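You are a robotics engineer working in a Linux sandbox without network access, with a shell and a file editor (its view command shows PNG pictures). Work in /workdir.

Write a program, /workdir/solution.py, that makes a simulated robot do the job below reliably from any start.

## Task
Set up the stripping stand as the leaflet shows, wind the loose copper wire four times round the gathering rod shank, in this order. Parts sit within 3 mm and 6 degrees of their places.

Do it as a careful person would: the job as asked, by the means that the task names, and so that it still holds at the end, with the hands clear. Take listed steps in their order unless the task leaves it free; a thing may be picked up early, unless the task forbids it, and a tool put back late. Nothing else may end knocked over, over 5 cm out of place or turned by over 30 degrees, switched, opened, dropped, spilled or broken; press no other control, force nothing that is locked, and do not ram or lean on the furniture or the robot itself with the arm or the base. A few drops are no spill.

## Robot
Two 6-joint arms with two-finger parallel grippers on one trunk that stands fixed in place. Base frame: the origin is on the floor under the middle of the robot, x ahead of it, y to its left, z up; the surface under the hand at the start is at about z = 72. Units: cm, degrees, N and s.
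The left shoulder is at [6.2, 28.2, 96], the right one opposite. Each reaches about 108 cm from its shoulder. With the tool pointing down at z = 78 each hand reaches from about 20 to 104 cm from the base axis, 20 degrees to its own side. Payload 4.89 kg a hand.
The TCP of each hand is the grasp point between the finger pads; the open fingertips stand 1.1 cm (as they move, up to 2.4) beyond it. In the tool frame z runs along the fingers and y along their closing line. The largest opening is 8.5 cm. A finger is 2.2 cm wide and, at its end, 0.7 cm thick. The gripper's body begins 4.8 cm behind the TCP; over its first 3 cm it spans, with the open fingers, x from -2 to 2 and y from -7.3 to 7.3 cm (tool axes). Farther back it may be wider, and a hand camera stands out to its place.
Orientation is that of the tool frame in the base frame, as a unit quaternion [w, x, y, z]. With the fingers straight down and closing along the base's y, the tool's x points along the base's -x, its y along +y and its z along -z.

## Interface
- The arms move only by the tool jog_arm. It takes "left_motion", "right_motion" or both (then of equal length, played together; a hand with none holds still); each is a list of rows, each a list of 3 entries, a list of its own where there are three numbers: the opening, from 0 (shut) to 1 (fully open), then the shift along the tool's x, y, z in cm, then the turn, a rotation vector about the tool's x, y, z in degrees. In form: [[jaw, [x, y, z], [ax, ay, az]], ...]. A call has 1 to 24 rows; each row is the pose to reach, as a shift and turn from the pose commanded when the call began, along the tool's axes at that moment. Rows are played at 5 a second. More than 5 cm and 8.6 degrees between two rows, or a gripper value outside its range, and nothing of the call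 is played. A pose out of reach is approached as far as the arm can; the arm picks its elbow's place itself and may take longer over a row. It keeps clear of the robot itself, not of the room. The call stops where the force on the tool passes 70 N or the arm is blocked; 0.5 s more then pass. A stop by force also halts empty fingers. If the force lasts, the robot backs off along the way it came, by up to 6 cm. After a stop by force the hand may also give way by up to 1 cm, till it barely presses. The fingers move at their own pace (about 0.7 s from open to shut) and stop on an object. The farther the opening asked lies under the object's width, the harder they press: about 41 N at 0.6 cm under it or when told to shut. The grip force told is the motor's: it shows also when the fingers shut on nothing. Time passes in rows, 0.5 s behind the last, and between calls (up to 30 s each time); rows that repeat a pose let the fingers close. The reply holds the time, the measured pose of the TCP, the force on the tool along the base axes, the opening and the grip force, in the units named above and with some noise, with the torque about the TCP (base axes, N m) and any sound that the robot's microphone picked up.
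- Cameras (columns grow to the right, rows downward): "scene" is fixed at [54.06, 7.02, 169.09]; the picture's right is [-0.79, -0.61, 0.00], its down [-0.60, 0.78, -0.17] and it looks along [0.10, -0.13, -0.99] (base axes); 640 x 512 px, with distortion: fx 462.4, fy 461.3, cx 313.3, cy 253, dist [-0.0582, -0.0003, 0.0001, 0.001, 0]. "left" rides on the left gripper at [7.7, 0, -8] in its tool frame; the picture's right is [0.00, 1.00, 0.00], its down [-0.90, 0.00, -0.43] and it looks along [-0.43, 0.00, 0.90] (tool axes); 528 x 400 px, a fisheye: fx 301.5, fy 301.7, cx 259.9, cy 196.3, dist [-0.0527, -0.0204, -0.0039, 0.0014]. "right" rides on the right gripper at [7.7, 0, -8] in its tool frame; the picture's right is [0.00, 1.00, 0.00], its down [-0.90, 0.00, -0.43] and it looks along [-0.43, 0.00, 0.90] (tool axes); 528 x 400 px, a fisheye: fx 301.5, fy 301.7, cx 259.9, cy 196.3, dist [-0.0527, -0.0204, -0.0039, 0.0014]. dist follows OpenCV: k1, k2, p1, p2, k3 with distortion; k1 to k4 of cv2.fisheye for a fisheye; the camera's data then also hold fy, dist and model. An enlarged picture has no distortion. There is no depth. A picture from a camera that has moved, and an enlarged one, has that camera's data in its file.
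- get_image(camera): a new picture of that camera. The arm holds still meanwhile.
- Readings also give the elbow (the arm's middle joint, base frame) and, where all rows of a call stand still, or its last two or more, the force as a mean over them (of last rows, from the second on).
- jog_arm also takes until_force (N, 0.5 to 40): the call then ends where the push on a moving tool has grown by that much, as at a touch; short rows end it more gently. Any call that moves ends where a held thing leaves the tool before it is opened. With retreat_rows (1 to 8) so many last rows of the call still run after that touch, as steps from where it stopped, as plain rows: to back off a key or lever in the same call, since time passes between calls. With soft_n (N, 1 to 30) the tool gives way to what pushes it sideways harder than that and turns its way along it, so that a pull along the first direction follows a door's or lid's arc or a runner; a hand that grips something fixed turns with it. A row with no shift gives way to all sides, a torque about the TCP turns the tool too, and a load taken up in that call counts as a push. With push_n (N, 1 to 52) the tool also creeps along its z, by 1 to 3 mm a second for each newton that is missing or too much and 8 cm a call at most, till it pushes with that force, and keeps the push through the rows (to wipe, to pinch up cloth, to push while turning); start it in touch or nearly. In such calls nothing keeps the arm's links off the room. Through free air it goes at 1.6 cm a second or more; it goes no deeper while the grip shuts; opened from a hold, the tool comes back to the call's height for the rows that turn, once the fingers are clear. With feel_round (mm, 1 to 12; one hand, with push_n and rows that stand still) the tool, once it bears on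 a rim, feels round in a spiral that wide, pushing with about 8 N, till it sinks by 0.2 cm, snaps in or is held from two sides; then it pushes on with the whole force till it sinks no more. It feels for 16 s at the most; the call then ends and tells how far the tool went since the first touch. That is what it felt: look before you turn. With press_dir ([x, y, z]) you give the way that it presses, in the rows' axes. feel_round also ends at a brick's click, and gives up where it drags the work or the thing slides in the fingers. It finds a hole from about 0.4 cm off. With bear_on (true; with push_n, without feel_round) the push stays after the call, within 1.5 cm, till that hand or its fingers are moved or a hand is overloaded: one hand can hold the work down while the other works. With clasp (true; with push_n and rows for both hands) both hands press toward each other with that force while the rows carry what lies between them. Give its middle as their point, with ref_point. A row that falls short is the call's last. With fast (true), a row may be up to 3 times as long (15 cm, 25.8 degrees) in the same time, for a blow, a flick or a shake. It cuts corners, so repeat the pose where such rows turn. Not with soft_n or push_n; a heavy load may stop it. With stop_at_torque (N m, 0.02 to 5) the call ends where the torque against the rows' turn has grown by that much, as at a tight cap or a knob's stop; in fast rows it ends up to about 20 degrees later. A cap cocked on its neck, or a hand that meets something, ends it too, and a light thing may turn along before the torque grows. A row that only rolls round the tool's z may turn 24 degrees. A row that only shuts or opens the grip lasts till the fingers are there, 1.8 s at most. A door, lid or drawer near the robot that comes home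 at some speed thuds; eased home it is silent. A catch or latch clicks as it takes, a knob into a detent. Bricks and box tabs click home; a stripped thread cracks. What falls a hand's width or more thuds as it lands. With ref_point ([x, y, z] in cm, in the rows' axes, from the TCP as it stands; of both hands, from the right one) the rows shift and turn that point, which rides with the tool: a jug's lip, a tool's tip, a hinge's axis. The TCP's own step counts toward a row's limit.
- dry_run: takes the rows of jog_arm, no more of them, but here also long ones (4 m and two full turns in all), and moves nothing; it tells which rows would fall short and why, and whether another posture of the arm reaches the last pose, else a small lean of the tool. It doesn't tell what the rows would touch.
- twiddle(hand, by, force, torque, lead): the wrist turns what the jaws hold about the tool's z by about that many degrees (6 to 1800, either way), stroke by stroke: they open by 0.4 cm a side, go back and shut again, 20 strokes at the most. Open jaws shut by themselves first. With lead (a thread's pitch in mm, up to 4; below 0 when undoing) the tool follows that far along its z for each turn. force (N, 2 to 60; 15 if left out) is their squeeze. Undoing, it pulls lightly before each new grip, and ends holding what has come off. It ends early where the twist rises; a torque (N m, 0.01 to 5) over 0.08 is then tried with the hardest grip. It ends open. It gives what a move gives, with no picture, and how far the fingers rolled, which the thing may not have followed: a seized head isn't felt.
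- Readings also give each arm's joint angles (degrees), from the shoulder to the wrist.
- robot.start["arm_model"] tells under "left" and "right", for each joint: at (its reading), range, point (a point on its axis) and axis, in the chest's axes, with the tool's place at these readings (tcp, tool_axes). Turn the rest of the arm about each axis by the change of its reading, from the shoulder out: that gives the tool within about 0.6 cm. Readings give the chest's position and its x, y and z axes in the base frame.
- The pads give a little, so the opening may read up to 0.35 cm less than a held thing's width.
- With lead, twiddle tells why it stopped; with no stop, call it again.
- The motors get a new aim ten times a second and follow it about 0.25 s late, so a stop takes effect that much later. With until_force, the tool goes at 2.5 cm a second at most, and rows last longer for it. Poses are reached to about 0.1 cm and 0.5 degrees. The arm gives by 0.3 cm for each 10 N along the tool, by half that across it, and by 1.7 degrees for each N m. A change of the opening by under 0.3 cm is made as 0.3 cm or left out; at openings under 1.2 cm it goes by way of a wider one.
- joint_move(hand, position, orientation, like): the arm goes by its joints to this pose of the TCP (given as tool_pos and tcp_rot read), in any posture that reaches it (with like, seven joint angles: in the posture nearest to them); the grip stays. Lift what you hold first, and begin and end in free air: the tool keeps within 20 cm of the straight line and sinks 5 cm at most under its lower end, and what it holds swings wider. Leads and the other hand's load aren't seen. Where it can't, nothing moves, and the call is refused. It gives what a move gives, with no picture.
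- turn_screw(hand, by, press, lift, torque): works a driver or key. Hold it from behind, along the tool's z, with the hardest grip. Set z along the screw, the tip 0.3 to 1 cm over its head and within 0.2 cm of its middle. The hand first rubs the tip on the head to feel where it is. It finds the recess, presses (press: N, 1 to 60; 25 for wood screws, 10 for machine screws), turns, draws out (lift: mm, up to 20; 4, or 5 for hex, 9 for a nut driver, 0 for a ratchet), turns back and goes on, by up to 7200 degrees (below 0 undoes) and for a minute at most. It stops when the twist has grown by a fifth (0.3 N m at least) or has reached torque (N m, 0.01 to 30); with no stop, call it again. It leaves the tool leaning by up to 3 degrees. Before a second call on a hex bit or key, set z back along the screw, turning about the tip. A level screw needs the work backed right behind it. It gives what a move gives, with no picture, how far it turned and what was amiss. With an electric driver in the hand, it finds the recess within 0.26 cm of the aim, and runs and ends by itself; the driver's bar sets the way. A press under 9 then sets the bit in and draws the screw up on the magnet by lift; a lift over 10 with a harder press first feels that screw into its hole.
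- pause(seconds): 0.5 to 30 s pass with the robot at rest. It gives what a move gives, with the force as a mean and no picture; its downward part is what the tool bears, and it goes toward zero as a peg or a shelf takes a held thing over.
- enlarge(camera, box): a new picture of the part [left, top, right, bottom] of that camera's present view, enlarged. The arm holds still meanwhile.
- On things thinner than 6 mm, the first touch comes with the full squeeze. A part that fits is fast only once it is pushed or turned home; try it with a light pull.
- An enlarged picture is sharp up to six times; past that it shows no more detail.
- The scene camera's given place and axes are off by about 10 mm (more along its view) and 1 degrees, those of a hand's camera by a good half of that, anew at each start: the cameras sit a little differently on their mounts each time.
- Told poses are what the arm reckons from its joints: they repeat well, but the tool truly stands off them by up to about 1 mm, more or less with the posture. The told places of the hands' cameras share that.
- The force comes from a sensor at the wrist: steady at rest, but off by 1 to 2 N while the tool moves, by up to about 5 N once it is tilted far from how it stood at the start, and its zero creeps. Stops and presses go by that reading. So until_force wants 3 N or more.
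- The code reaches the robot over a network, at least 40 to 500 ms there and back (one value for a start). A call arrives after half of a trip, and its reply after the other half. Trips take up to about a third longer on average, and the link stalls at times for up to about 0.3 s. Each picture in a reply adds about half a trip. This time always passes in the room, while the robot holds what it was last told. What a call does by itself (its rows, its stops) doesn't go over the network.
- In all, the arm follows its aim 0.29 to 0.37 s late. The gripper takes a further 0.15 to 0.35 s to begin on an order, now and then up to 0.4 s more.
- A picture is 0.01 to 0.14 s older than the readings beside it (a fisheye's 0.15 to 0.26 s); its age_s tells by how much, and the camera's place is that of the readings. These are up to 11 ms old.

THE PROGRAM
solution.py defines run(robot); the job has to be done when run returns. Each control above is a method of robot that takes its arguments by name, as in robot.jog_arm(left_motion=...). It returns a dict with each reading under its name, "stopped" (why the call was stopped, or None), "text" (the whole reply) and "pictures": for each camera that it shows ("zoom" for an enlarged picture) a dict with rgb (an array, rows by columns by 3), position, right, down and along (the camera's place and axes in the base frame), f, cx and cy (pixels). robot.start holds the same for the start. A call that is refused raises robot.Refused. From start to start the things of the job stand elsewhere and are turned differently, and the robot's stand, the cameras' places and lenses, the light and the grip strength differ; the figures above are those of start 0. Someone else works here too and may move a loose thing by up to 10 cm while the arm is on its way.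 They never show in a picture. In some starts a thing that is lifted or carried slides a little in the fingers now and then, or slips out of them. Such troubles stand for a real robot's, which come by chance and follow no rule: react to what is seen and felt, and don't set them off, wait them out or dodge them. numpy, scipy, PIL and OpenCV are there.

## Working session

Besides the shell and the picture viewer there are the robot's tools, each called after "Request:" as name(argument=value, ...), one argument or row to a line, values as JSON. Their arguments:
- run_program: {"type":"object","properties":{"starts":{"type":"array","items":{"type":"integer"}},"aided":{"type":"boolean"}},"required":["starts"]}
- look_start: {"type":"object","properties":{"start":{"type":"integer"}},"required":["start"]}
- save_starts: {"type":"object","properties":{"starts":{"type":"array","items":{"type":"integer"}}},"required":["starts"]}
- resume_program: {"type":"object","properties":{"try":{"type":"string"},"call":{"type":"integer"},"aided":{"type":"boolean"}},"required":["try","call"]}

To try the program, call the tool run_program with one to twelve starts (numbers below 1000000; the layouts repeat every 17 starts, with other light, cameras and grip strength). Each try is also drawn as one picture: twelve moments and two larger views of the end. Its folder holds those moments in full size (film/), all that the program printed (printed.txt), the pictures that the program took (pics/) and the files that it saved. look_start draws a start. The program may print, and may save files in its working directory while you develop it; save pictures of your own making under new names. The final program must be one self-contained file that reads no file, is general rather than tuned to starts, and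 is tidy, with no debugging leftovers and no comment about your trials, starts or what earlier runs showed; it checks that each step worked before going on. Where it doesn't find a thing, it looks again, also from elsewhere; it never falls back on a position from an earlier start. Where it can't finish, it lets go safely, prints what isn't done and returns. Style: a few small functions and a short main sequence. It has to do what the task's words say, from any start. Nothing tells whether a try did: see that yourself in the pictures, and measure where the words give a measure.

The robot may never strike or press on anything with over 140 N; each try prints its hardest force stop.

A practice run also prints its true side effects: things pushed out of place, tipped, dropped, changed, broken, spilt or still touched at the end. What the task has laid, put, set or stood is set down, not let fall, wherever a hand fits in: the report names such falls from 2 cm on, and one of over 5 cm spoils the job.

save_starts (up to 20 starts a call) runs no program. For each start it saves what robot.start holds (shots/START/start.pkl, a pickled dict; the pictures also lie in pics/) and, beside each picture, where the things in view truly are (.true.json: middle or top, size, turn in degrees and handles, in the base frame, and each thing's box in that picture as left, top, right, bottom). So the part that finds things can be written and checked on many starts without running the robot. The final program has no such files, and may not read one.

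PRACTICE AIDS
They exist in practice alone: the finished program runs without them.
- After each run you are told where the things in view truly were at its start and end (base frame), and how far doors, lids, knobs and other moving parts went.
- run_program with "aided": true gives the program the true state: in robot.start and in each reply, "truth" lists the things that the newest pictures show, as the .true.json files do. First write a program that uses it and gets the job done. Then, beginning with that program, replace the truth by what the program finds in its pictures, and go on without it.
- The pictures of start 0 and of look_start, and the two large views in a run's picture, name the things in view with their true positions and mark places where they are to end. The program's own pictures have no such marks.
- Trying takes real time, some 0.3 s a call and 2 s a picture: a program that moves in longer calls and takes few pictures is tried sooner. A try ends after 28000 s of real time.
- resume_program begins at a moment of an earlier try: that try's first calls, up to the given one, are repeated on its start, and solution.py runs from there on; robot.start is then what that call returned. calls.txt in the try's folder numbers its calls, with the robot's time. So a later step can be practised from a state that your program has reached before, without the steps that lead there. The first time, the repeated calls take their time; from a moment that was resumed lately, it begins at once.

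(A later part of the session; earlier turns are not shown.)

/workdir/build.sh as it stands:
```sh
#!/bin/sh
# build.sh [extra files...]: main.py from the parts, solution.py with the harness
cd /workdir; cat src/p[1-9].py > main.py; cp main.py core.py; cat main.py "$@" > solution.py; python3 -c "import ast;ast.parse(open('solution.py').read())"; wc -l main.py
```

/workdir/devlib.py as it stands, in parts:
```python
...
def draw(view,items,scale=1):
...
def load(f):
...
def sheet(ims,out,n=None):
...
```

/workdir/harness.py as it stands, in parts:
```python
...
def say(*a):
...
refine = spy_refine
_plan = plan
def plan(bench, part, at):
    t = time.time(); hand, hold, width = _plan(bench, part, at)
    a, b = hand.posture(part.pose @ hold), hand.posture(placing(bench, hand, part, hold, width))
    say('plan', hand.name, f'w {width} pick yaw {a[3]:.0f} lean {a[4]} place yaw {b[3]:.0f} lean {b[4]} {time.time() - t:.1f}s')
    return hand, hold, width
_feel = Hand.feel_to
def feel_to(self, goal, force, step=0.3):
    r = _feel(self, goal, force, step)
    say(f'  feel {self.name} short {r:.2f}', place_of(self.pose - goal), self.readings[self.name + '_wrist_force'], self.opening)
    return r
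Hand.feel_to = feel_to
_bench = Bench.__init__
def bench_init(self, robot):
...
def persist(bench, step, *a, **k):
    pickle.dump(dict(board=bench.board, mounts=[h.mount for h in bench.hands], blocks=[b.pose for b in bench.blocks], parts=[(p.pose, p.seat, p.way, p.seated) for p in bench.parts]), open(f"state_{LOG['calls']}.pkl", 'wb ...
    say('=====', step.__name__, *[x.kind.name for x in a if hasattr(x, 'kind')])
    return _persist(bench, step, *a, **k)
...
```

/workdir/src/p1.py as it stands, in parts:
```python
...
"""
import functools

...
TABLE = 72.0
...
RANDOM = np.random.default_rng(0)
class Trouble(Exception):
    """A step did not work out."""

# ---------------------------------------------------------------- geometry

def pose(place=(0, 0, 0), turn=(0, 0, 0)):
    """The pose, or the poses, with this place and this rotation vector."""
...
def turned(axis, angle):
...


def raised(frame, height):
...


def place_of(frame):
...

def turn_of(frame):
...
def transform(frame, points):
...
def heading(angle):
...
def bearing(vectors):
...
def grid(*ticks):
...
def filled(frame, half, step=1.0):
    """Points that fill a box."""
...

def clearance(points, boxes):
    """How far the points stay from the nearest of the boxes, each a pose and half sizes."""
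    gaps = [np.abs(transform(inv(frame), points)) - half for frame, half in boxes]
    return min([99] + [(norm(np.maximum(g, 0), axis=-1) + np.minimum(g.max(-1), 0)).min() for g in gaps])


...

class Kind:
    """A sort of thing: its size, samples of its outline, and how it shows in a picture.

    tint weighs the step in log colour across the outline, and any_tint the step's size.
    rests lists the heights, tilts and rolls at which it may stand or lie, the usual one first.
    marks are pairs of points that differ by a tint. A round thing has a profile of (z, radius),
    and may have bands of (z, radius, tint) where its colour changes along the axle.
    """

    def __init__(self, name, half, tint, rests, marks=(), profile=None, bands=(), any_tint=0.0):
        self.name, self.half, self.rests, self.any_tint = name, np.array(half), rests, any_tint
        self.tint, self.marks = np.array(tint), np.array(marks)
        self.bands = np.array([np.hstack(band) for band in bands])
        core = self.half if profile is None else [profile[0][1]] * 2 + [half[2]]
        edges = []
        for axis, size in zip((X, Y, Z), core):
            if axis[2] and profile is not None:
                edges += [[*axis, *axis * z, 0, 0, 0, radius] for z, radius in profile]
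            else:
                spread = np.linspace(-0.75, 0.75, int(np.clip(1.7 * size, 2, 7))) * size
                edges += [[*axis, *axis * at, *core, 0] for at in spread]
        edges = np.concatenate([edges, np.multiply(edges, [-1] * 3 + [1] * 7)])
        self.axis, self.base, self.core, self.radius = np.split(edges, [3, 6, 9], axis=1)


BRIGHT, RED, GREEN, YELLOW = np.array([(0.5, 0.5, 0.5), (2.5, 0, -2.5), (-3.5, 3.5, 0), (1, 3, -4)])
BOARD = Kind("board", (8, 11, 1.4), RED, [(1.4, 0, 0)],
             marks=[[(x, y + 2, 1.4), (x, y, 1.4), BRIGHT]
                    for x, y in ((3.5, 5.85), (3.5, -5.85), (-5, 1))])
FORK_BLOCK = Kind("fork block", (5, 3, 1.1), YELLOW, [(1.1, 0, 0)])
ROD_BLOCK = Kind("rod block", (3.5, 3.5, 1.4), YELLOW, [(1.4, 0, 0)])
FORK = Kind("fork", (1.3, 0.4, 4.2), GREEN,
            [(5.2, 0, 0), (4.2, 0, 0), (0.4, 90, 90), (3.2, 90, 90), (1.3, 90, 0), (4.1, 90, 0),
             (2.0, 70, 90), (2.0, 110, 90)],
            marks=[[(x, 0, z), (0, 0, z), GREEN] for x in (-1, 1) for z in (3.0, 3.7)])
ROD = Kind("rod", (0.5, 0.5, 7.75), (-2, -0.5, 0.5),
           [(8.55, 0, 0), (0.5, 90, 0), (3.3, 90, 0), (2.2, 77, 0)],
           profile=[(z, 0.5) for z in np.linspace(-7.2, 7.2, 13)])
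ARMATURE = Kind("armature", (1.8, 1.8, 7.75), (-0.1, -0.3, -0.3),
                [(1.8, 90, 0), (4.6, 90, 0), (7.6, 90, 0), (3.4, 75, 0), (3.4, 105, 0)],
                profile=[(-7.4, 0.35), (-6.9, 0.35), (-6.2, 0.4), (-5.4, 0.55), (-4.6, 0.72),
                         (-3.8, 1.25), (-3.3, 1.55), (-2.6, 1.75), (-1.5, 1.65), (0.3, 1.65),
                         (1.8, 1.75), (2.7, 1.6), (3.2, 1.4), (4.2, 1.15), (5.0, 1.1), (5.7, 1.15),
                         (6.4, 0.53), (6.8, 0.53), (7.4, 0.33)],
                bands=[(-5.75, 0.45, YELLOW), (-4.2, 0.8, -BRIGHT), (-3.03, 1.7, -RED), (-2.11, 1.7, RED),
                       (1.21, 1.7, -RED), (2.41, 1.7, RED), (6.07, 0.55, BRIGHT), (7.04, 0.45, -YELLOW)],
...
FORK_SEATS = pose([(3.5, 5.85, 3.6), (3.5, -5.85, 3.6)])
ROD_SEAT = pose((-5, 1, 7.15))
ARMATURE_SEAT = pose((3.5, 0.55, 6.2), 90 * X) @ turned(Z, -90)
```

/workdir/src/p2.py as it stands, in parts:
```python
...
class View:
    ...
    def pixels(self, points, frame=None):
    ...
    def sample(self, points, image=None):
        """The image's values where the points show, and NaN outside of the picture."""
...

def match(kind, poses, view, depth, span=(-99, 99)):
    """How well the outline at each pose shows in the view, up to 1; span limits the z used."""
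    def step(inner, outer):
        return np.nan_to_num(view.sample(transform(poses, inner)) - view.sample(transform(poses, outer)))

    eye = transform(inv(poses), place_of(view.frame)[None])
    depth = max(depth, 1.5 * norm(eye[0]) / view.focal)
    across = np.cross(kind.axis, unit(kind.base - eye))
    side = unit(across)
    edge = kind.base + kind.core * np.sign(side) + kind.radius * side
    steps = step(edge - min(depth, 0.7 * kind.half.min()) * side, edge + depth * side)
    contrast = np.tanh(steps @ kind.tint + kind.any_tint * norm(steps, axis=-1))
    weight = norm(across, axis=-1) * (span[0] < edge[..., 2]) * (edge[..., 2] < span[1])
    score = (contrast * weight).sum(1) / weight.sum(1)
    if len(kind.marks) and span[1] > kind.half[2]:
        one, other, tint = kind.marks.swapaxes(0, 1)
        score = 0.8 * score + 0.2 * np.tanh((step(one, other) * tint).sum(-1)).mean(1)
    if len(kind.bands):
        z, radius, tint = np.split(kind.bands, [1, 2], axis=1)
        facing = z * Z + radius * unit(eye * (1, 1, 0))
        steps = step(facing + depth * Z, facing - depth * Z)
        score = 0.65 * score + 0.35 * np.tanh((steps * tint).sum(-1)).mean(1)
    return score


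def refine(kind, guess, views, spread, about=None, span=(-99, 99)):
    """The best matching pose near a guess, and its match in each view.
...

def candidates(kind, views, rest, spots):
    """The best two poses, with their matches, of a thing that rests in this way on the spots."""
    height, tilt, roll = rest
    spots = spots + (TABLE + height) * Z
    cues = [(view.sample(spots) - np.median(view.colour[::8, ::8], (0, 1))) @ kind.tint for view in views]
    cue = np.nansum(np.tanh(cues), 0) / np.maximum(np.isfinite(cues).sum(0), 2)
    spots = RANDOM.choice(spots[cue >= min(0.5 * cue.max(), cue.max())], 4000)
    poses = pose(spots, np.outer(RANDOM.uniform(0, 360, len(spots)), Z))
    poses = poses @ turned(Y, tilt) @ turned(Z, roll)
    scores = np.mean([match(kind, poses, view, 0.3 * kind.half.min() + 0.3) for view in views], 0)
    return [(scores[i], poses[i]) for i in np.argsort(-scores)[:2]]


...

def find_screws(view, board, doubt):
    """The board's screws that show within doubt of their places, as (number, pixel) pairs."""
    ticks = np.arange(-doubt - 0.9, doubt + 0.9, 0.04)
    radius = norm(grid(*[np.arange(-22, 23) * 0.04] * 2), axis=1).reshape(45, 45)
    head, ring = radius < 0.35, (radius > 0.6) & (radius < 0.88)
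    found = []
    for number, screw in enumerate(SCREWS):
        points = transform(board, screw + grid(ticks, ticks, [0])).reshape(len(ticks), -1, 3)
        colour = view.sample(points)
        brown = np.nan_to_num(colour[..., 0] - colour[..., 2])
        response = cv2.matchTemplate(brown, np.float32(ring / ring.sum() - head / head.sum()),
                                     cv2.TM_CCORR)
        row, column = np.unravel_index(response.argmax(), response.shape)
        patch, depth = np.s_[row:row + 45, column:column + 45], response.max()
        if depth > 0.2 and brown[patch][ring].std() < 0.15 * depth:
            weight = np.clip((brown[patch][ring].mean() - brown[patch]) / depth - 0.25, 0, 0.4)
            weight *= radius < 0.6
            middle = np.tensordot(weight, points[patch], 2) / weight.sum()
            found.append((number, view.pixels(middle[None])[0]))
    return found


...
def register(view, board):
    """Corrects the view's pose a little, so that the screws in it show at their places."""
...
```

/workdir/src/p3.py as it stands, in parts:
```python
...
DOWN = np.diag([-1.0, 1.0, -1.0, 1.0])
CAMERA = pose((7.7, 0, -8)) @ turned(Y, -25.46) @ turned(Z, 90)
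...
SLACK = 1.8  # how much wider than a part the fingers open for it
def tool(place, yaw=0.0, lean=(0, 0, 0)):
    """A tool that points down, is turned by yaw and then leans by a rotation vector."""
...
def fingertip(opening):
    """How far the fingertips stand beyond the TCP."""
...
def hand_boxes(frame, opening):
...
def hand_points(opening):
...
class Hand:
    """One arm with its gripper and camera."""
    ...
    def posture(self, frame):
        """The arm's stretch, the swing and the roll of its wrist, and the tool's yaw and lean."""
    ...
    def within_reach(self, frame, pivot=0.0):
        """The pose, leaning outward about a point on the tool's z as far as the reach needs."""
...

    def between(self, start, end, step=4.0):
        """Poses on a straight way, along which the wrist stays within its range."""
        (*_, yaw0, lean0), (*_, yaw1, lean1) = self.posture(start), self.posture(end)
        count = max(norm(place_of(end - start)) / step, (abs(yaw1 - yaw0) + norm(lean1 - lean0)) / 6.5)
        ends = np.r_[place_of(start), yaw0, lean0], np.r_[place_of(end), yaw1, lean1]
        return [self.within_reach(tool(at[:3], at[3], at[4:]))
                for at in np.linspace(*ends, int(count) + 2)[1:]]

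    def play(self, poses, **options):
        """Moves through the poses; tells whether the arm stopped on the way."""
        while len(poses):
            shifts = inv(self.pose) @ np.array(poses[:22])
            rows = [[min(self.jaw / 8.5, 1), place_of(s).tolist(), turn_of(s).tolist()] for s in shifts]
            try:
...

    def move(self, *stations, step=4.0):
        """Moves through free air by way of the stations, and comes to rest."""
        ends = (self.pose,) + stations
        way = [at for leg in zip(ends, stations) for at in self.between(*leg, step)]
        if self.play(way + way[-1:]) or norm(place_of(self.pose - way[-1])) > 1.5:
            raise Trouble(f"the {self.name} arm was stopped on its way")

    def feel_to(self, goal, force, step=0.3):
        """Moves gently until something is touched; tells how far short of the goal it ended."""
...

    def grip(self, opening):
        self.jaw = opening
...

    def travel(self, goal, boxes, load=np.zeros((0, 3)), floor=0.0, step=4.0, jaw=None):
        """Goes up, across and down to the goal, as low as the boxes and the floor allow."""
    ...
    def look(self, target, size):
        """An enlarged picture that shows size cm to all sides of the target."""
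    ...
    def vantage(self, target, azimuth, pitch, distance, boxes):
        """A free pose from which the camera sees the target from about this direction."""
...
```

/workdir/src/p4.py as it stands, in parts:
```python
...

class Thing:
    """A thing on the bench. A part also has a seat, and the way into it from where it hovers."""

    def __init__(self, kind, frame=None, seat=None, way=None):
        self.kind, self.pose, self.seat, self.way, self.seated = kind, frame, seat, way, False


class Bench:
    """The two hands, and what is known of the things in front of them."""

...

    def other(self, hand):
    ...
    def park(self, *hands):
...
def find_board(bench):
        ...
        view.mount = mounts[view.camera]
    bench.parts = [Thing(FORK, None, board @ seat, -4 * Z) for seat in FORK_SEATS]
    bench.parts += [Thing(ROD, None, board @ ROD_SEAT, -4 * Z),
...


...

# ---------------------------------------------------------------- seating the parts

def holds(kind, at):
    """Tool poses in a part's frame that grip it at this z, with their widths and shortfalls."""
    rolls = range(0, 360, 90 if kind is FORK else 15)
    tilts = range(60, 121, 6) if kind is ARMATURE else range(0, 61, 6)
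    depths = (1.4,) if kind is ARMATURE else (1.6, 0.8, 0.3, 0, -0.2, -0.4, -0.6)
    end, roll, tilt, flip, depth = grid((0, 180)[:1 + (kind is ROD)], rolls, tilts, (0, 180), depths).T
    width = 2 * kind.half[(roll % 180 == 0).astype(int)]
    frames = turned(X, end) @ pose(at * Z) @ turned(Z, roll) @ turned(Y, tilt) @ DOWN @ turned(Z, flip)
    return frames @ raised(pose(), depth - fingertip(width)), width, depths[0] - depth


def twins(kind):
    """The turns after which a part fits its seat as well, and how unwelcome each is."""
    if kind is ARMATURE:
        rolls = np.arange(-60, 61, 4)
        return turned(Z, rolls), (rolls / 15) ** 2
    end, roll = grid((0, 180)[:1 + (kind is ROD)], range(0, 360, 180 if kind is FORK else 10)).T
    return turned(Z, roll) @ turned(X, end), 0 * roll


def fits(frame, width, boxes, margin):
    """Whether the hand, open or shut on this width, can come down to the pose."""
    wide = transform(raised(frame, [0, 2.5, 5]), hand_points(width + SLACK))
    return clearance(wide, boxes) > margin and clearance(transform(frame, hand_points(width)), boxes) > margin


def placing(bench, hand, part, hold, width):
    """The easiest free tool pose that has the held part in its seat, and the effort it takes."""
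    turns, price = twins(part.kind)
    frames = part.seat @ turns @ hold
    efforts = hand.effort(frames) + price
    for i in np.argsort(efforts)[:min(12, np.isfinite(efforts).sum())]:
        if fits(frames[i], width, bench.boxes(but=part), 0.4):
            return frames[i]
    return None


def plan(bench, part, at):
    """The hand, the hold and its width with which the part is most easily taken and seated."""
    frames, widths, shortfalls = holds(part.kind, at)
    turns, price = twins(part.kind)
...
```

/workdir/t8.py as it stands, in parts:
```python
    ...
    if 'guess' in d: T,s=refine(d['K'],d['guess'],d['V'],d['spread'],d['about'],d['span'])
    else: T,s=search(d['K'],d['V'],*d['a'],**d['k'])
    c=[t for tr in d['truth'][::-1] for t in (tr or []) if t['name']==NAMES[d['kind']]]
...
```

```bash
cd /workdir && python3 - <<'E'
def sub(p,a,b,new):
    s=open(p).read(); i=s.index(a); j=s.index(b,i) if b else len(s); open(p,'w').write(s[:i]+new+s[j:])
def rep(p,a,new):
    s=open(p).read(); assert s.count(a)==1,(a,s.count(a)); open(p,'w').write(s.replace(a,new))
p='src/p1.py'
sub(p,'def clearance(','# ------','''def gaps(points, boxes):
    """How far each point is from the nearest of the boxes, each a pose and half sizes."""
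    nearest = np.full(points.shape[:-1], 99.0)
    for frame, half in boxes:
        beyond = np.abs(transform(inv(frame), points)) - half
        nearest = np.minimum(nearest, norm(np.maximum(beyond, 0), axis=-1) + np.minimum(beyond.max(-1), 0))
    return nearest


def clearance(points, boxes):
    return gaps(points, boxes).min()


''')
rep(p,'''                bands=[(-5.75''','''                marks=[[-0.6 * Z, 4.7 * Z, RED], [-5.1 * Z, 5.1 * Z, BRIGHT], [-5.1 * Z, -3.7 * Z, BRIGHT]],
                bands=[(-5.75''')
rep(p,'pose((3.5, 0.55, 6.2)','pose((3.5, 0.6, 6.2)')
p='src/p2.py'
sub(p,'def candidates(','def find_screws','''def candidates(kind, views, rest, spots, taken):
    """The best two poses, with their matches, of a thing that rests in this way on the spots."""
    height, tilt, roll = rest
    spots = spots + (TABLE + height) * Z
    cues = [(view.sample(spots) - np.median(view.colour[::8, ::8], (0, 1))) @ kind.tint for view in views]
    cue = np.nansum(np.tanh(cues), 0) / np.maximum(np.isfinite(cues).sum(0), 2) - 3 * (gaps(spots, taken) < 0)
    spots = RANDOM.choice(spots[cue >= min(0.5 * cue.max(), cue.max())], 4000)
    poses = pose(spots, np.outer(RANDOM.uniform(0, 360, len(spots)), Z))
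    poses = poses @ turned(Y, tilt) @ turned(Z, roll)
    scores = np.mean([match(kind, poses, view, 0.3 * kind.half.min() + 0.3) for view in views], 0)
    return [(scores[i], poses[i]) for i in np.argsort(-scores)[:2]]


def search(kind, views, middle=(74, 0), radius=56, hints=(), taken=()):
    """The best matching pose of a thing in an area, outside of the taken boxes, and its match."""
    def fit(guess):
        tilt = 0.2 if abs(guess[2, 2]) > 0.99 else 3
        found, scores = refine(kind, guess, views, np.array([0.8, 0.8, 0.07 * tilt, tilt, tilt, 7]))
        return found, np.sort(scores)[-3:].mean() - (clearance(place_of(found)[None], taken) < 0)

    def worth(found):
        return found[1] + 0.1 * (abs(found[0][2, 3] - TABLE - kind.rests[0][0]) < 0.6)

    spots = grid(*[at + np.arange(-radius, radius, 0.4) for at in middle[:2]], [0])
    spots = spots[(spots[:, 0] > 35) & (spots[:, 0] < 110)]
    rough = [found for rest in kind.rests for found in candidates(kind, views, rest, spots, taken)]
    guesses = [guess for _, guess in rough[:1] + sorted(rough[1:], key=lambda found: -found[0])[:3]]
    best = max(map(fit, [*guesses, *hints]), key=worth)
    if kind in (FORK, ARMATURE):
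        ends = [best[0] @ pose(shift * Z, 180 * X) for shift in (0, -1.5)]
        best = max(best, *map(fit, ends), key=worth)
    return best


''')
p='src/p3.py'
sub(p,'    def between(','    def play(','''    def between(self, *stations, step=4.0):
        """Poses on straight ways between the stations, along which the wrist stays in its range."""
        way = []
        for start, end in zip(stations, stations[1:]):
            (*_, yaw0, lean0), (*_, yaw1, lean1) = self.posture(start), self.posture(end)
            count = max(norm(place_of(end - start)) / step, (abs(yaw1 - yaw0) + norm(lean1 - lean0)) / 6.5)
            ends = np.r_[place_of(start), yaw0, lean0], np.r_[place_of(end), yaw1, lean1]
            way += [self.within_reach(tool(at[:3], at[3], at[4:]))
                    for at in np.linspace(*ends, int(count) + 2)[1:]]
        return way

''')
sub(p,'        ends = (self.pose,) + stations','        if self.play(way +','''        way = self.between(self.pose, *stations, step=step)
''')
sub(p,'    def feel_to(','    def grip(','''    def feel(self, *stations, force=5, step=0.3):
        """Moves gently until something is touched; tells how far short of the end it stopped."""
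        self.play(self.between(self.pose, *stations, step=step), until_force=force)
        return norm(place_of(self.pose - stations[-1]))

''')
p='src/p4.py'
sub(p,'class Thing:','class Bench','''class Thing:
    """A thing on the bench. A part also has a seat, and while it is held, the tool's pose on it."""

    def __init__(self, kind, frame=None, seat=None):
        self.kind, self.pose, self.seat, self.seated = kind, frame, seat, False
        self.hold, self.width = None, None


''')
sub(p,'    bench.parts = [Thing(FORK','# ---------------------------------------------------------------- seating','''    seats = zip((FORK, FORK, ROD, ARMATURE), (*FORK_SEATS, ROD_SEAT, ARMATURE_SEAT))
    bench.parts = [Thing(kind, None, board @ seat) for kind, seat in seats]
    survey(bench, wide)


def occupied(bench, part):
    """The boxes in which the middle of this part cannot lie."""
    return [(bench.board, BOARD.half + 0.2)] + [
        (other.pose, other.kind.half + 1.5 * (other.kind is part.kind)) for other in bench.parts
        if other is not part and other.pose is not None]


def survey(bench, views):
    """Notes where the blocks and the parts that are not yet seated are."""
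    bench.blocks = [Thing(kind, search(kind, views)[0]) for kind in (FORK_BLOCK, ROD_BLOCK)]
    homes = {FORK: bench.blocks[0].pose @ pose([(2.5, 0, 4.1), (-2.5, 0, 4.1)], 90 * Z),
             ROD: [bench.blocks[1].pose @ pose(7.15 * Z)], ARMATURE: []}
    loose = [part for part in bench.parts if not part.seated]
    for part in loose:
        part.pose = None
    for part in loose:
        found, score = search(part.kind, views, hints=[*homes[part.kind], part.seat],
                              taken=occupied(bench, part))
        part.pose = found if score > 0.25 else None


def locate(bench, part):
    """Measures a loose part from close by."""
    if part.pose is None:
        raise Trouble(f"the {part.kind.name} was not found")
    target = place_of(part.pose)
    hand = bench.hands[int(target[1] < bench.board[1, 3])]
    views = bench.views(hand, target, 13, [(115, 55), (200, 58)])
    found, score = search(part.kind, views, target, 4, [part.pose], occupied(bench, part))
    if score < 0.4:
        raise Trouble(f"the {part.kind.name} is not where it was seen")
    part.pose = found


''')
sub(p,'def holds(',None,'''def holds(kind, at):
    """Tool poses in a part's frame that grip it at this z, with their widths and shortfalls."""
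    rolls = range(0, 360, 90 if kind is FORK else 15)
    tilts = range(60, 121, 6) if kind is ARMATURE else range(0, 61, 6)
    depths = (1.4,) if kind is ARMATURE else (1.6, 0.8, 0.3, 0, -0.2, -0.4, -0.6)
    roll, tilt, flip, depth = grid(rolls, tilts, (0, 180), depths).T
    width = 2 * kind.half[(roll % 180 == 0).astype(int)]
    frames = pose(at * Z) @ turned(Z, roll) @ turned(Y, tilt) @ DOWN @ turned(Z, flip)
    return frames @ raised(pose(), depth - fingertip(width)), width, depths[0] - depth


def twins(kind):
    """The turns after which a part fits its seat as well, and how unwelcome each is."""
    rolls = np.arange(-60, 61, 4) if kind is ARMATURE else np.arange(0, 360, 180 if kind is FORK else 10)
    return turned(Z, rolls), (rolls / 15) ** 2 * (kind is ARMATURE)


def fits(frame, width, boxes, margin):
    """Whether the hand, open or shut on this width, can come down to the pose."""
    wide = transform(raised(frame, [0, 2.5, 5]), hand_points(width + SLACK))
    return min(clearance(wide, boxes), clearance(transform(frame, hand_points(width)), boxes)) > margin


def placing(bench, hand, part):
    """The easiest free tool pose that has the held part in its seat, if there is one."""
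    turns, price = twins(part.kind)
    frames = part.seat @ turns @ part.hold
    efforts = hand.effort(frames) + price
    for i in np.argsort(efforts)[:min(12, np.isfinite(efforts).sum())]:
        if fits(frames[i], part.width, bench.boxes(but=part), 0.4):
            return frames[i]
    return None


def plan(bench, part, at):
    """Chooses the hold, and the hand, with which the part is most easily taken and seated."""
    frames, widths, shortfalls = holds(part.kind, at)
    turns, price = twins(part.kind)
    options = []
    for hand in bench.hands:
        for lying in part.pose @ turned(X, [0, 180] if part.kind is ROD else [0]):
            picks = hand.effort(lying @ frames) + 3 * shortfalls
            for i in np.flatnonzero(np.isfinite(picks)):
                effort = picks[i] + (hand.effort(part.seat @ turns @ frames[i]) + price).min()
                options += [(effort, hand, lying, frames[i], widths[i])] if effort < np.inf else []
    for _, hand, part.pose, part.hold, part.width in sorted(options, key=lambda option: option[0]):
        if (fits(part.pose @ part.hold, part.width, bench.boxes(but=part), 0.1)
                and placing(bench, hand, part) is not None):
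            return hand
    raise Trouble(f"no hand can take the {part.kind.name} where it is")


def post_watcher(bench, hand, part):
    """Brings the other hand, clear of this arm's work, to where it sees the seat from the side."""
    watcher, target, goal = bench.other(hand), place_of(part.seat) + 2 * Z, placing(bench, hand, part)
    own = bearing(place_of(goal @ CAMERA) - target)
    azimuth = max(watcher.side * np.array([85, 110, 135]), key=lambda a: abs(heading(a - own)[1]))
    boxes = bench.boxes(but=part)
    for frame in (raised(goal, HOVER), part.pose @ part.hold):
        boxes += hand_boxes(frame, 5) + [(pose(place_of(frame) + (-20, 25 * hand.side, 42)), (40, 35, 25))]
    watcher.travel(watcher.vantage(target, azimuth, 40, 32, boxes), bench.boxes(), jaw=8.5)


def take(bench, hand, part):
    """Looks once more from above the part, then grips it."""
    hand.travel(raised(part.pose @ part.hold, 7), bench.boxes(), jaw=8.5)
    view = hand.look(place_of(part.pose), 9)
    if refine(part.kind, part.pose, [view], np.array([0.1, 0.1, 0.05, 1, 1, 1]))[1][0] < 0.3:
        raise Trouble(f"the {part.kind.name} has been moved")
    hand.grip(part.width + SLACK)
    if hand.feel(part.pose @ part.hold, force=8, step=0.5) > 0.4:
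        raise Trouble(f"something is in the way of the {part.kind.name}")
    hand.grip(max(part.width - 1.2, 0))
    check_grip(hand, part)


def in_grip(hand, part):
    return -0.55 < hand.opening - part.width < 0.4


def check_grip(hand, part):
    if not in_grip(hand, part):
        raise Trouble(f"the {part.kind.name} is not in the fingers")


def measure_hold(bench, hand, part):
    """Measures the hold with both cameras; the part may have slid or swung in the grip."""
    guess = hand.pose @ inv(part.hold)
    views = [register(eye.look(place_of(guess) - 2 * Z, 12), bench.board) for eye in bench.hands]
    span = (-99, 99 if part.kind is ARMATURE else -0.5)
    found = [refine(part.kind, guess, views, np.array(spread), hand.pose, span)
             for spread in ((0.2, 0.1, 0.4, 1, 2, 1), (0.6, 0.15, 1.2, 1.5, 18, 2))]
    held, scores = max(found, key=lambda fit: fit[1].sum())
    if scores.mean() < 0.25:
        raise Trouble(f"the {part.kind.name} was not seen in the hand")
    part.hold = inv(held) @ hand.pose


def hover(part, goal):
    """Where a part is measured before it goes down; the rod stands aside from its dark hole."""
    return pose((goal[:3, 0] + goal[:3, 1]) * (1.8, 1.8, 0) * (part.kind is ROD) + HOVER * Z) @ goal


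def carry(bench, hand, part, goal):
    """The armature goes high, so that its loose wire passes over the rod."""
    hand.move(raised(hand.pose, 3), step=1)
    hand.travel(goal, bench.boxes(but=part), filled(inv(part.hold), part.kind.half),
                floor=(TABLE + 22) * (part.kind is ARMATURE), step=2.5)


def insert(bench, hand, part):
    """Carries the held part over its seat, lines it up by eye, and lowers it until it sits."""
    goal = placing(bench, hand, part)
    carry(bench, hand, part, hover(part, goal))
    past_fork = pose(0.2 * bench.board[:3, 1] * (part.kind is ARMATURE))
    for _ in range(7):
        check_grip(hand, part)
        measure_hold(bench, hand, part)
        aimed, goal = goal, placing(bench, hand, part)
        if goal is None:
            raise Trouble(f"the {part.kind.name} has swung too far in the grip")
        if norm(place_of(goal - aimed)) < 0.7 and norm(turn_of(inv(aimed) @ goal)) < 5:
            hand.move(past_fork @ raised(goal, HOVER - 1), step=1.5)
            short = hand.feel(past_fork @ raised(goal, 0.5), goal, raised(goal, -1.2))
            check_grip(hand, part)
            if 0.3 < short < 1.65:
                return
        hand.move(raised(hand.pose, max(goal[2, 3] + HOVER - hand.pose[2, 3], 0)), hover(part, goal), step=1.5)
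    raise Trouble(f"the {part.kind.name} did not go into its seat")


def put_back(bench, hand, part):
    """Sets the held part down where it came from, or else on whatever is under it."""
    with contextlib.suppress(Trouble):
        bench.park(bench.other(hand))
        carry(bench, hand, part, hand.within_reach(raised(part.pose @ part.hold, HOVER)))
    hand.feel(raised(hand.pose, TABLE - hand.pose[2, 3]), force=8, step=0.5)


def release(hand, width):
    hand.grip(width + SLACK)
    hand.move(hand.within_reach(raised(hand.pose, 7)), step=2)


def inspect(bench, parts):
    """Measures parts at their seats, and notes whether they sit there."""
    views = [register(view, bench.board) for hand in bench.hands
             for view in bench.views(hand, place_of(bench.board) + 4 * Z, 14, [(135, 50)], 32)]
    for part in parts:
        span = (-99, 99) if part.kind is ARMATURE else (2.2 - part.kind.half[2], 99)
        found, scores = refine(part.kind, part.seat, views, np.array([0.3, 0.3, 0.3, 3, 3, 3]), span=span)
        offset = place_of(found - part.seat)
        part.seated = scores.mean() > 0.3 and norm(offset[:2]) < 0.8 and abs(offset[2]) < 0.5
        part.pose = found if part.seated else part.pose


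def seat(bench, part):
    """Takes a part from wherever it is and sets it into its seat."""
    locate(bench, part)
    hand = plan(bench, part, {FORK: 1.5, ROD: 4.2, ARMATURE: 0}[part.kind])
    post_watcher(bench, hand, part)
    try:
        take(bench, hand, part)
        insert(bench, hand, part)
    except Trouble:
        if in_grip(hand, part):
            put_back(bench, hand, part)
        raise
    finally:
        release(hand, part.width)
    part.pose = part.seat
    inspect(bench, [part])
    if not part.seated:
        raise Trouble(f"the {part.kind.name} does not sit in its seat")
''')
rep(p,'''seating the parts

''','''seating the parts

HOVER = 4.4  # how high over its seat a part is lined up


''')
rep('src/p1.py','import functools','import contextlib\nimport functools')
p='harness.py'
sub(p,'_plan = plan','_bench = ','''_plan = plan
def plan(bench, part, at):
    t = time.time(); hand = _plan(bench, part, at)
    a, b = hand.posture(part.pose @ part.hold), hand.posture(placing(bench, hand, part))
    say('plan', hand.name, f'w {part.width} pick yaw {a[3]:.0f} lean {a[4].round()} place yaw {b[3]:.0f} lean {b[4].round()} {time.time() - t:.1f}s')
    return hand
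_feel = Hand.feel
def feel(self, *st, **k):
    r = _feel(self, *st, **k)
    say(f'  feel {self.name} short {r:.2f}', self.readings[self.name + '_wrist_force'], self.opening)
    return r
Hand.feel = feel
''')
rep(p,'p.seat, p.way, p.seated','p.seat, p.seated')
E
./build.sh harness.py; OMP_NUM_THREADS=1 python3 - <<'E'
import re
s=open('t8.py').read()
s=s.replace("else: T,s=search(d['K'],d['V'],*d['a'],**d['k'])","else:\n        if 'taken' in d['k'] and len(d['k']['taken']) and not isinstance(d['k']['taken'][0],tuple): d['k']['taken']=[(f,np.array([2.5]*3)) for f in d['k']['taken']]\n        if len(d['a'])>3 and len(d['a'][3]) and not isinstance(d['a'][3][0],tuple): d['a']=d['a'][:3]+([(f,np.array([2.5]*3)) for f in d['a'][3]],)\n        T,s=search(d['K'],d['V'],*d['a'],**d['k'])").replace("for f in d","for g in d").replace("[(f,np","[(g,np")
open('t8.py','w').write(s)
E
OMP_NUM_THREADS=1 python3 t8.py 'runs/018_*/f0*search.pkl' fork;  OMP_NUM_THREADS=1 python3 t8.py 'runs/018_*/f00*search.pkl' armature
```

```text
787 main.py
start17/f001_search.pkl 4 0.49 old [ 0.08 -0.35  0.02] new [ 0.   -0.04 -0.  ] z [-0.  0.  1.] yaw 87.3
start17/f002_search.pkl 4 0.44 old [ 0.   -0.33  0.07] new [-0.  -0.2  0. ] z [0. 0. 1.] yaw -95.7
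start17/f005_search.pkl 2 0.62 old [ 0.02  0.01 -0.02] new [-0.  0. -0.] z [-0. -0.  1.] yaw -88.3
start17/f010_search.pkl 2 0.6 old [ 0.01  0.01 -0.08] new [-0.01 -0.   -0.  ] z [-0. -0.  1.] yaw 91.1
start21/f001_search.pkl 4 0.56 old [ 0.12 -0.3   0.13] new [-0.09 -0.09  0.  ] z [-0.  0.  1.] yaw 87.4
start21/f002_search.pkl 4 0.54 old [ 0.06 -0.33  0.07] new [-0.14 -0.15  0.  ] z [-0.  0.  1.] yaw 87.4
start21/f005_search.pkl 2 0.51 old [ 0.16  0.21 -0.03] new [ 0.17  0.26 -0.01] z [ 0. -0.  1.] yaw -82.0
start21/f010_search.pkl 2 0.54 old [0.09 0.09 0.05] new [0.12 0.24 0.  ] z [-0.  0.  1.] yaw -86.7
start17/f004_search.pkl 4 0.72 old [ 0.1  -0.06 -0.02] new [ 0.12  0.   -0.08] z [ 0.45 -0.89  0.  ] yaw -0.4
start21/f004_search.pkl 4 0.77 old [ 0.2   0.04 -0.09] new [ 0.14 -0.02  0.02] z [-0.79 -0.62 -0.01] yaw -0.8
```

```bash
cd /workdir && OMP_NUM_THREADS=1 python3 - <<'E'
from devlib import *
np.set_printoptions(precision=2, suppress=True, linewidth=200)
d=load('runs/018_start21/f005*')
T,s=search(FORK,d['V'],*d['a'][:3])
t=[t for t in d['truth'][0] if t['name']=='stand fork']; print(t)
G=pose([85.7,-25.9,77.2],(-121+90)*Z)
print([match(FORK,np.array([T,G]),v,.15) for v in d['V']])
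def crop(im,v):
    u,w=(v.pixels(place_of(T)[None])[0]*2).astype(int); return cv2.resize(cv2.getRectSubPix(im,(400,400),(float(u),float(w))),None,fx=1.3,fy=1.3)
sheet([crop(draw(v,[(FORK,P)],2),v) for P in (T,G) for v in d['V']],'tmp/a.png',2)
E
```

```text
[{'name': 'stand fork', 'centre': [88.3, -21.6, 77.2], 'size': [0.8, 2.6, 8.4], 'yaw': -121.0, 'tilt': 0, 'foot_top_z': [73.0, 81.4]}, {'name': 'stand fork', 'centre': [85.7, -25.9, 77.2], 'size': [0.8, 2.6, 8.4], 'yaw': -121.0, 'tilt': 0, 'foot_top_z': [73.0, 81.4]}]
[array([0.59, 0.6 ]), array([0.43, 0.42])]
```

View /workdir/tmp/a.png

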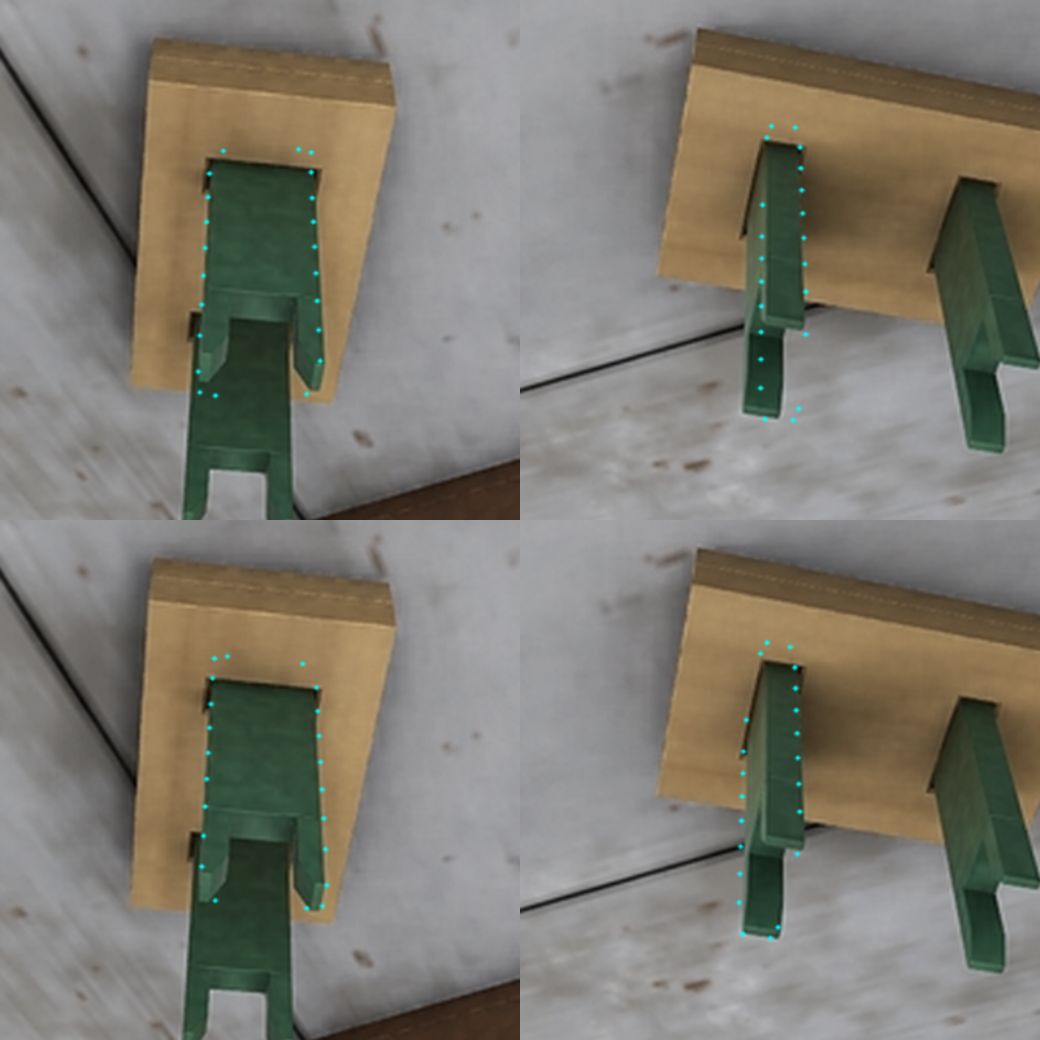

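```bash
cd /workdir && cat > ed.py <<'E'
def sub(p,a,b,new):
    s=open(p).read(); i=s.index(a); j=s.index(b,i) if b else len(s); open(p,'w').write(s[:i]+new+s[j:])
def rep(p,a,new):
    s=open(p).read(); assert s.count(a)==1,(a,s.count(a)); open(p,'w').write(s.replace(a,new))
E
python3 - <<'E'
from ed import *
p='src/p2.py'
rep(p,'''        tilt = 0.2 if abs(guess[2, 2]) > 0.99 else 3
        found, scores = refine(kind, guess, views, np.array([0.8, 0.8, 0.07 * tilt, tilt, tilt, 7]))
''','''        tilt, span = (0.2, kind.standing) if guess[2, 2] > 0.99 else (3, WHOLE)
        found, scores = refine(kind, guess, views, (0.8, 0.8, 0.07 * tilt, tilt, tilt, 7), span=span)
''')
rep(p,'span=(-99, 99)):\n    """How','span=WHOLE):\n    """How')
rep(p,'span=(-99, 99)):\n    """The','span=WHOLE):\n    """The')
p='src/p1.py'
rep(p,'''        self.bands = np.array([np.hstack(band) for band in bands])
''','''        self.bands = np.array([np.hstack(band) for band in bands])
        self.standing = (2.1 - half[2], 99) if name in ("fork", "rod") else WHOLE
''')
rep(p,'''class Kind:''','''WHOLE = (-99, 99)  # a span of z that takes in all of a thing


class Kind:''')
rep(p,'''    and may have bands of (z, radius, tint) where its colour changes along the axle.
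''','''    and may have bands of (z, radius, tint) where its colour changes along the axle.
    standing is the span of z that shows while its foot is in a socket.
''')
p='src/p4.py'
rep(p,'''        span = (-99, 99) if part.kind is ARMATURE else (2.2 - part.kind.half[2], 99)
        found, scores = refine(part.kind, part.seat, views, np.array([0.3, 0.3, 0.3, 3, 3, 3]), span=span)
''','''        found, scores = refine(part.kind, part.seat, views, (0.3, 0.3, 0.3, 3, 3, 3), span=part.kind.standing)
''')
rep(p,'np.array([0.1, 0.1, 0.05, 1, 1, 1])','(0.1, 0.1, 0.05, 1, 1, 1)')
rep(p,'np.array(spread), hand.pose','spread, hand.pose')
rep(p,'span = (-99, 99 if part.kind is ARMATURE else -0.5)','span = WHOLE if part.kind is ARMATURE else (-99, -0.5)')
E
./build.sh harness.py; OMP_NUM_THREADS=1 python3 t8.py 'runs/018_*/f0*search.pkl' fork; OMP_NUM_THREADS=1 python3 t8.py 'runs/018_*/f0*search.pkl' rod
```

```text
791 main.py
start17/f001_search.pkl 4 0.6 old [ 0.08 -0.35  0.02] new [-0.01 -0.   -0.  ] z [-0. -0.  1.] yaw 84.8
start17/f002_search.pkl 4 0.55 old [ 0.   -0.33  0.07] new [-0.04 -0.07 -0.  ] z [0. 0. 1.] yaw -95.9
start17/f005_search.pkl 2 0.78 old [ 0.02  0.01 -0.02] new [-0.01 -0.   -0.01] z [-0.  0.  1.] yaw -88.1
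start17/f010_search.pkl 2 0.74 old [ 0.01  0.01 -0.08] new [-0.04 -0.01 -0.01] z [-0. -0.  1.] yaw 90.8
start21/f001_search.pkl 4 0.71 old [ 0.12 -0.3   0.13] new [-0.1  -0.07 -0.  ] z [-0.  0.  1.] yaw 87.6
start21/f002_search.pkl 4 0.66 old [ 0.06 -0.33  0.07] new [-0.15 -0.12 -0.  ] z [0. 0. 1.] yaw 86.9
start21/f005_search.pkl 2 0.69 old [ 0.16  0.21 -0.03] new [ 0.05  0.04 -0.01] z [-0. -0.  1.] yaw -87.8
start21/f010_search.pkl 2 0.73 old [0.09 0.09 0.05] new [ 0.02  0.02 -0.  ] z [-0. -0.  1.] yaw 91.3
start17/f003_search.pkl 4 0.7 old [ 0.19 -0.02 -0.03] new [ 0.07 -0.08  0.05] z [-0. -0.  1.] yaw 97.4
start17/f015_search.pkl 2 0.83 old [ 0.01  0.05 -0.16] new [ 0.09  0.08 -0.03] z [-0.03 -0.01  1.  ] yaw -51.6
start21/f003_search.pkl 4 0.7 old [ 0.03 -0.07  0.  ] new [-0.02 -0.12  0.05] z [-0. -0.  1.] yaw -147.1
start21/f015_search.pkl 2 0.84 old [ 0.02  0.09 -0.21] new [-0.02  0.09 -0.02] z [-0.02 -0.    1.  ] yaw 98.7
start21/f031_search.pkl 4 0.57 old [-16.92 -27.19  -7.95] new [ 0.85 -0.09  0.05] z [-0.  0.  1.] yaw 160.2
start21/f033_search.pkl 2 0.47 old [-16.94 -27.24  -8.06] new [-16.94 -27.21  -8.06] z [-0.01 -1.    0.  ] yaw 32.2
start21/f034_search.pkl 4 0.81 old [ 0.15 -0.16 -0.03] new [ 0.01 -0.2   0.05] z [-0.  0.  1.] yaw 93.6
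start21/f036_search.pkl 2 0.82 old [ 0.05  0.04 -0.19] new [ 0.03  0.06 -0.05] z [-0.02 -0.01  1.  ] yaw 25.5
```

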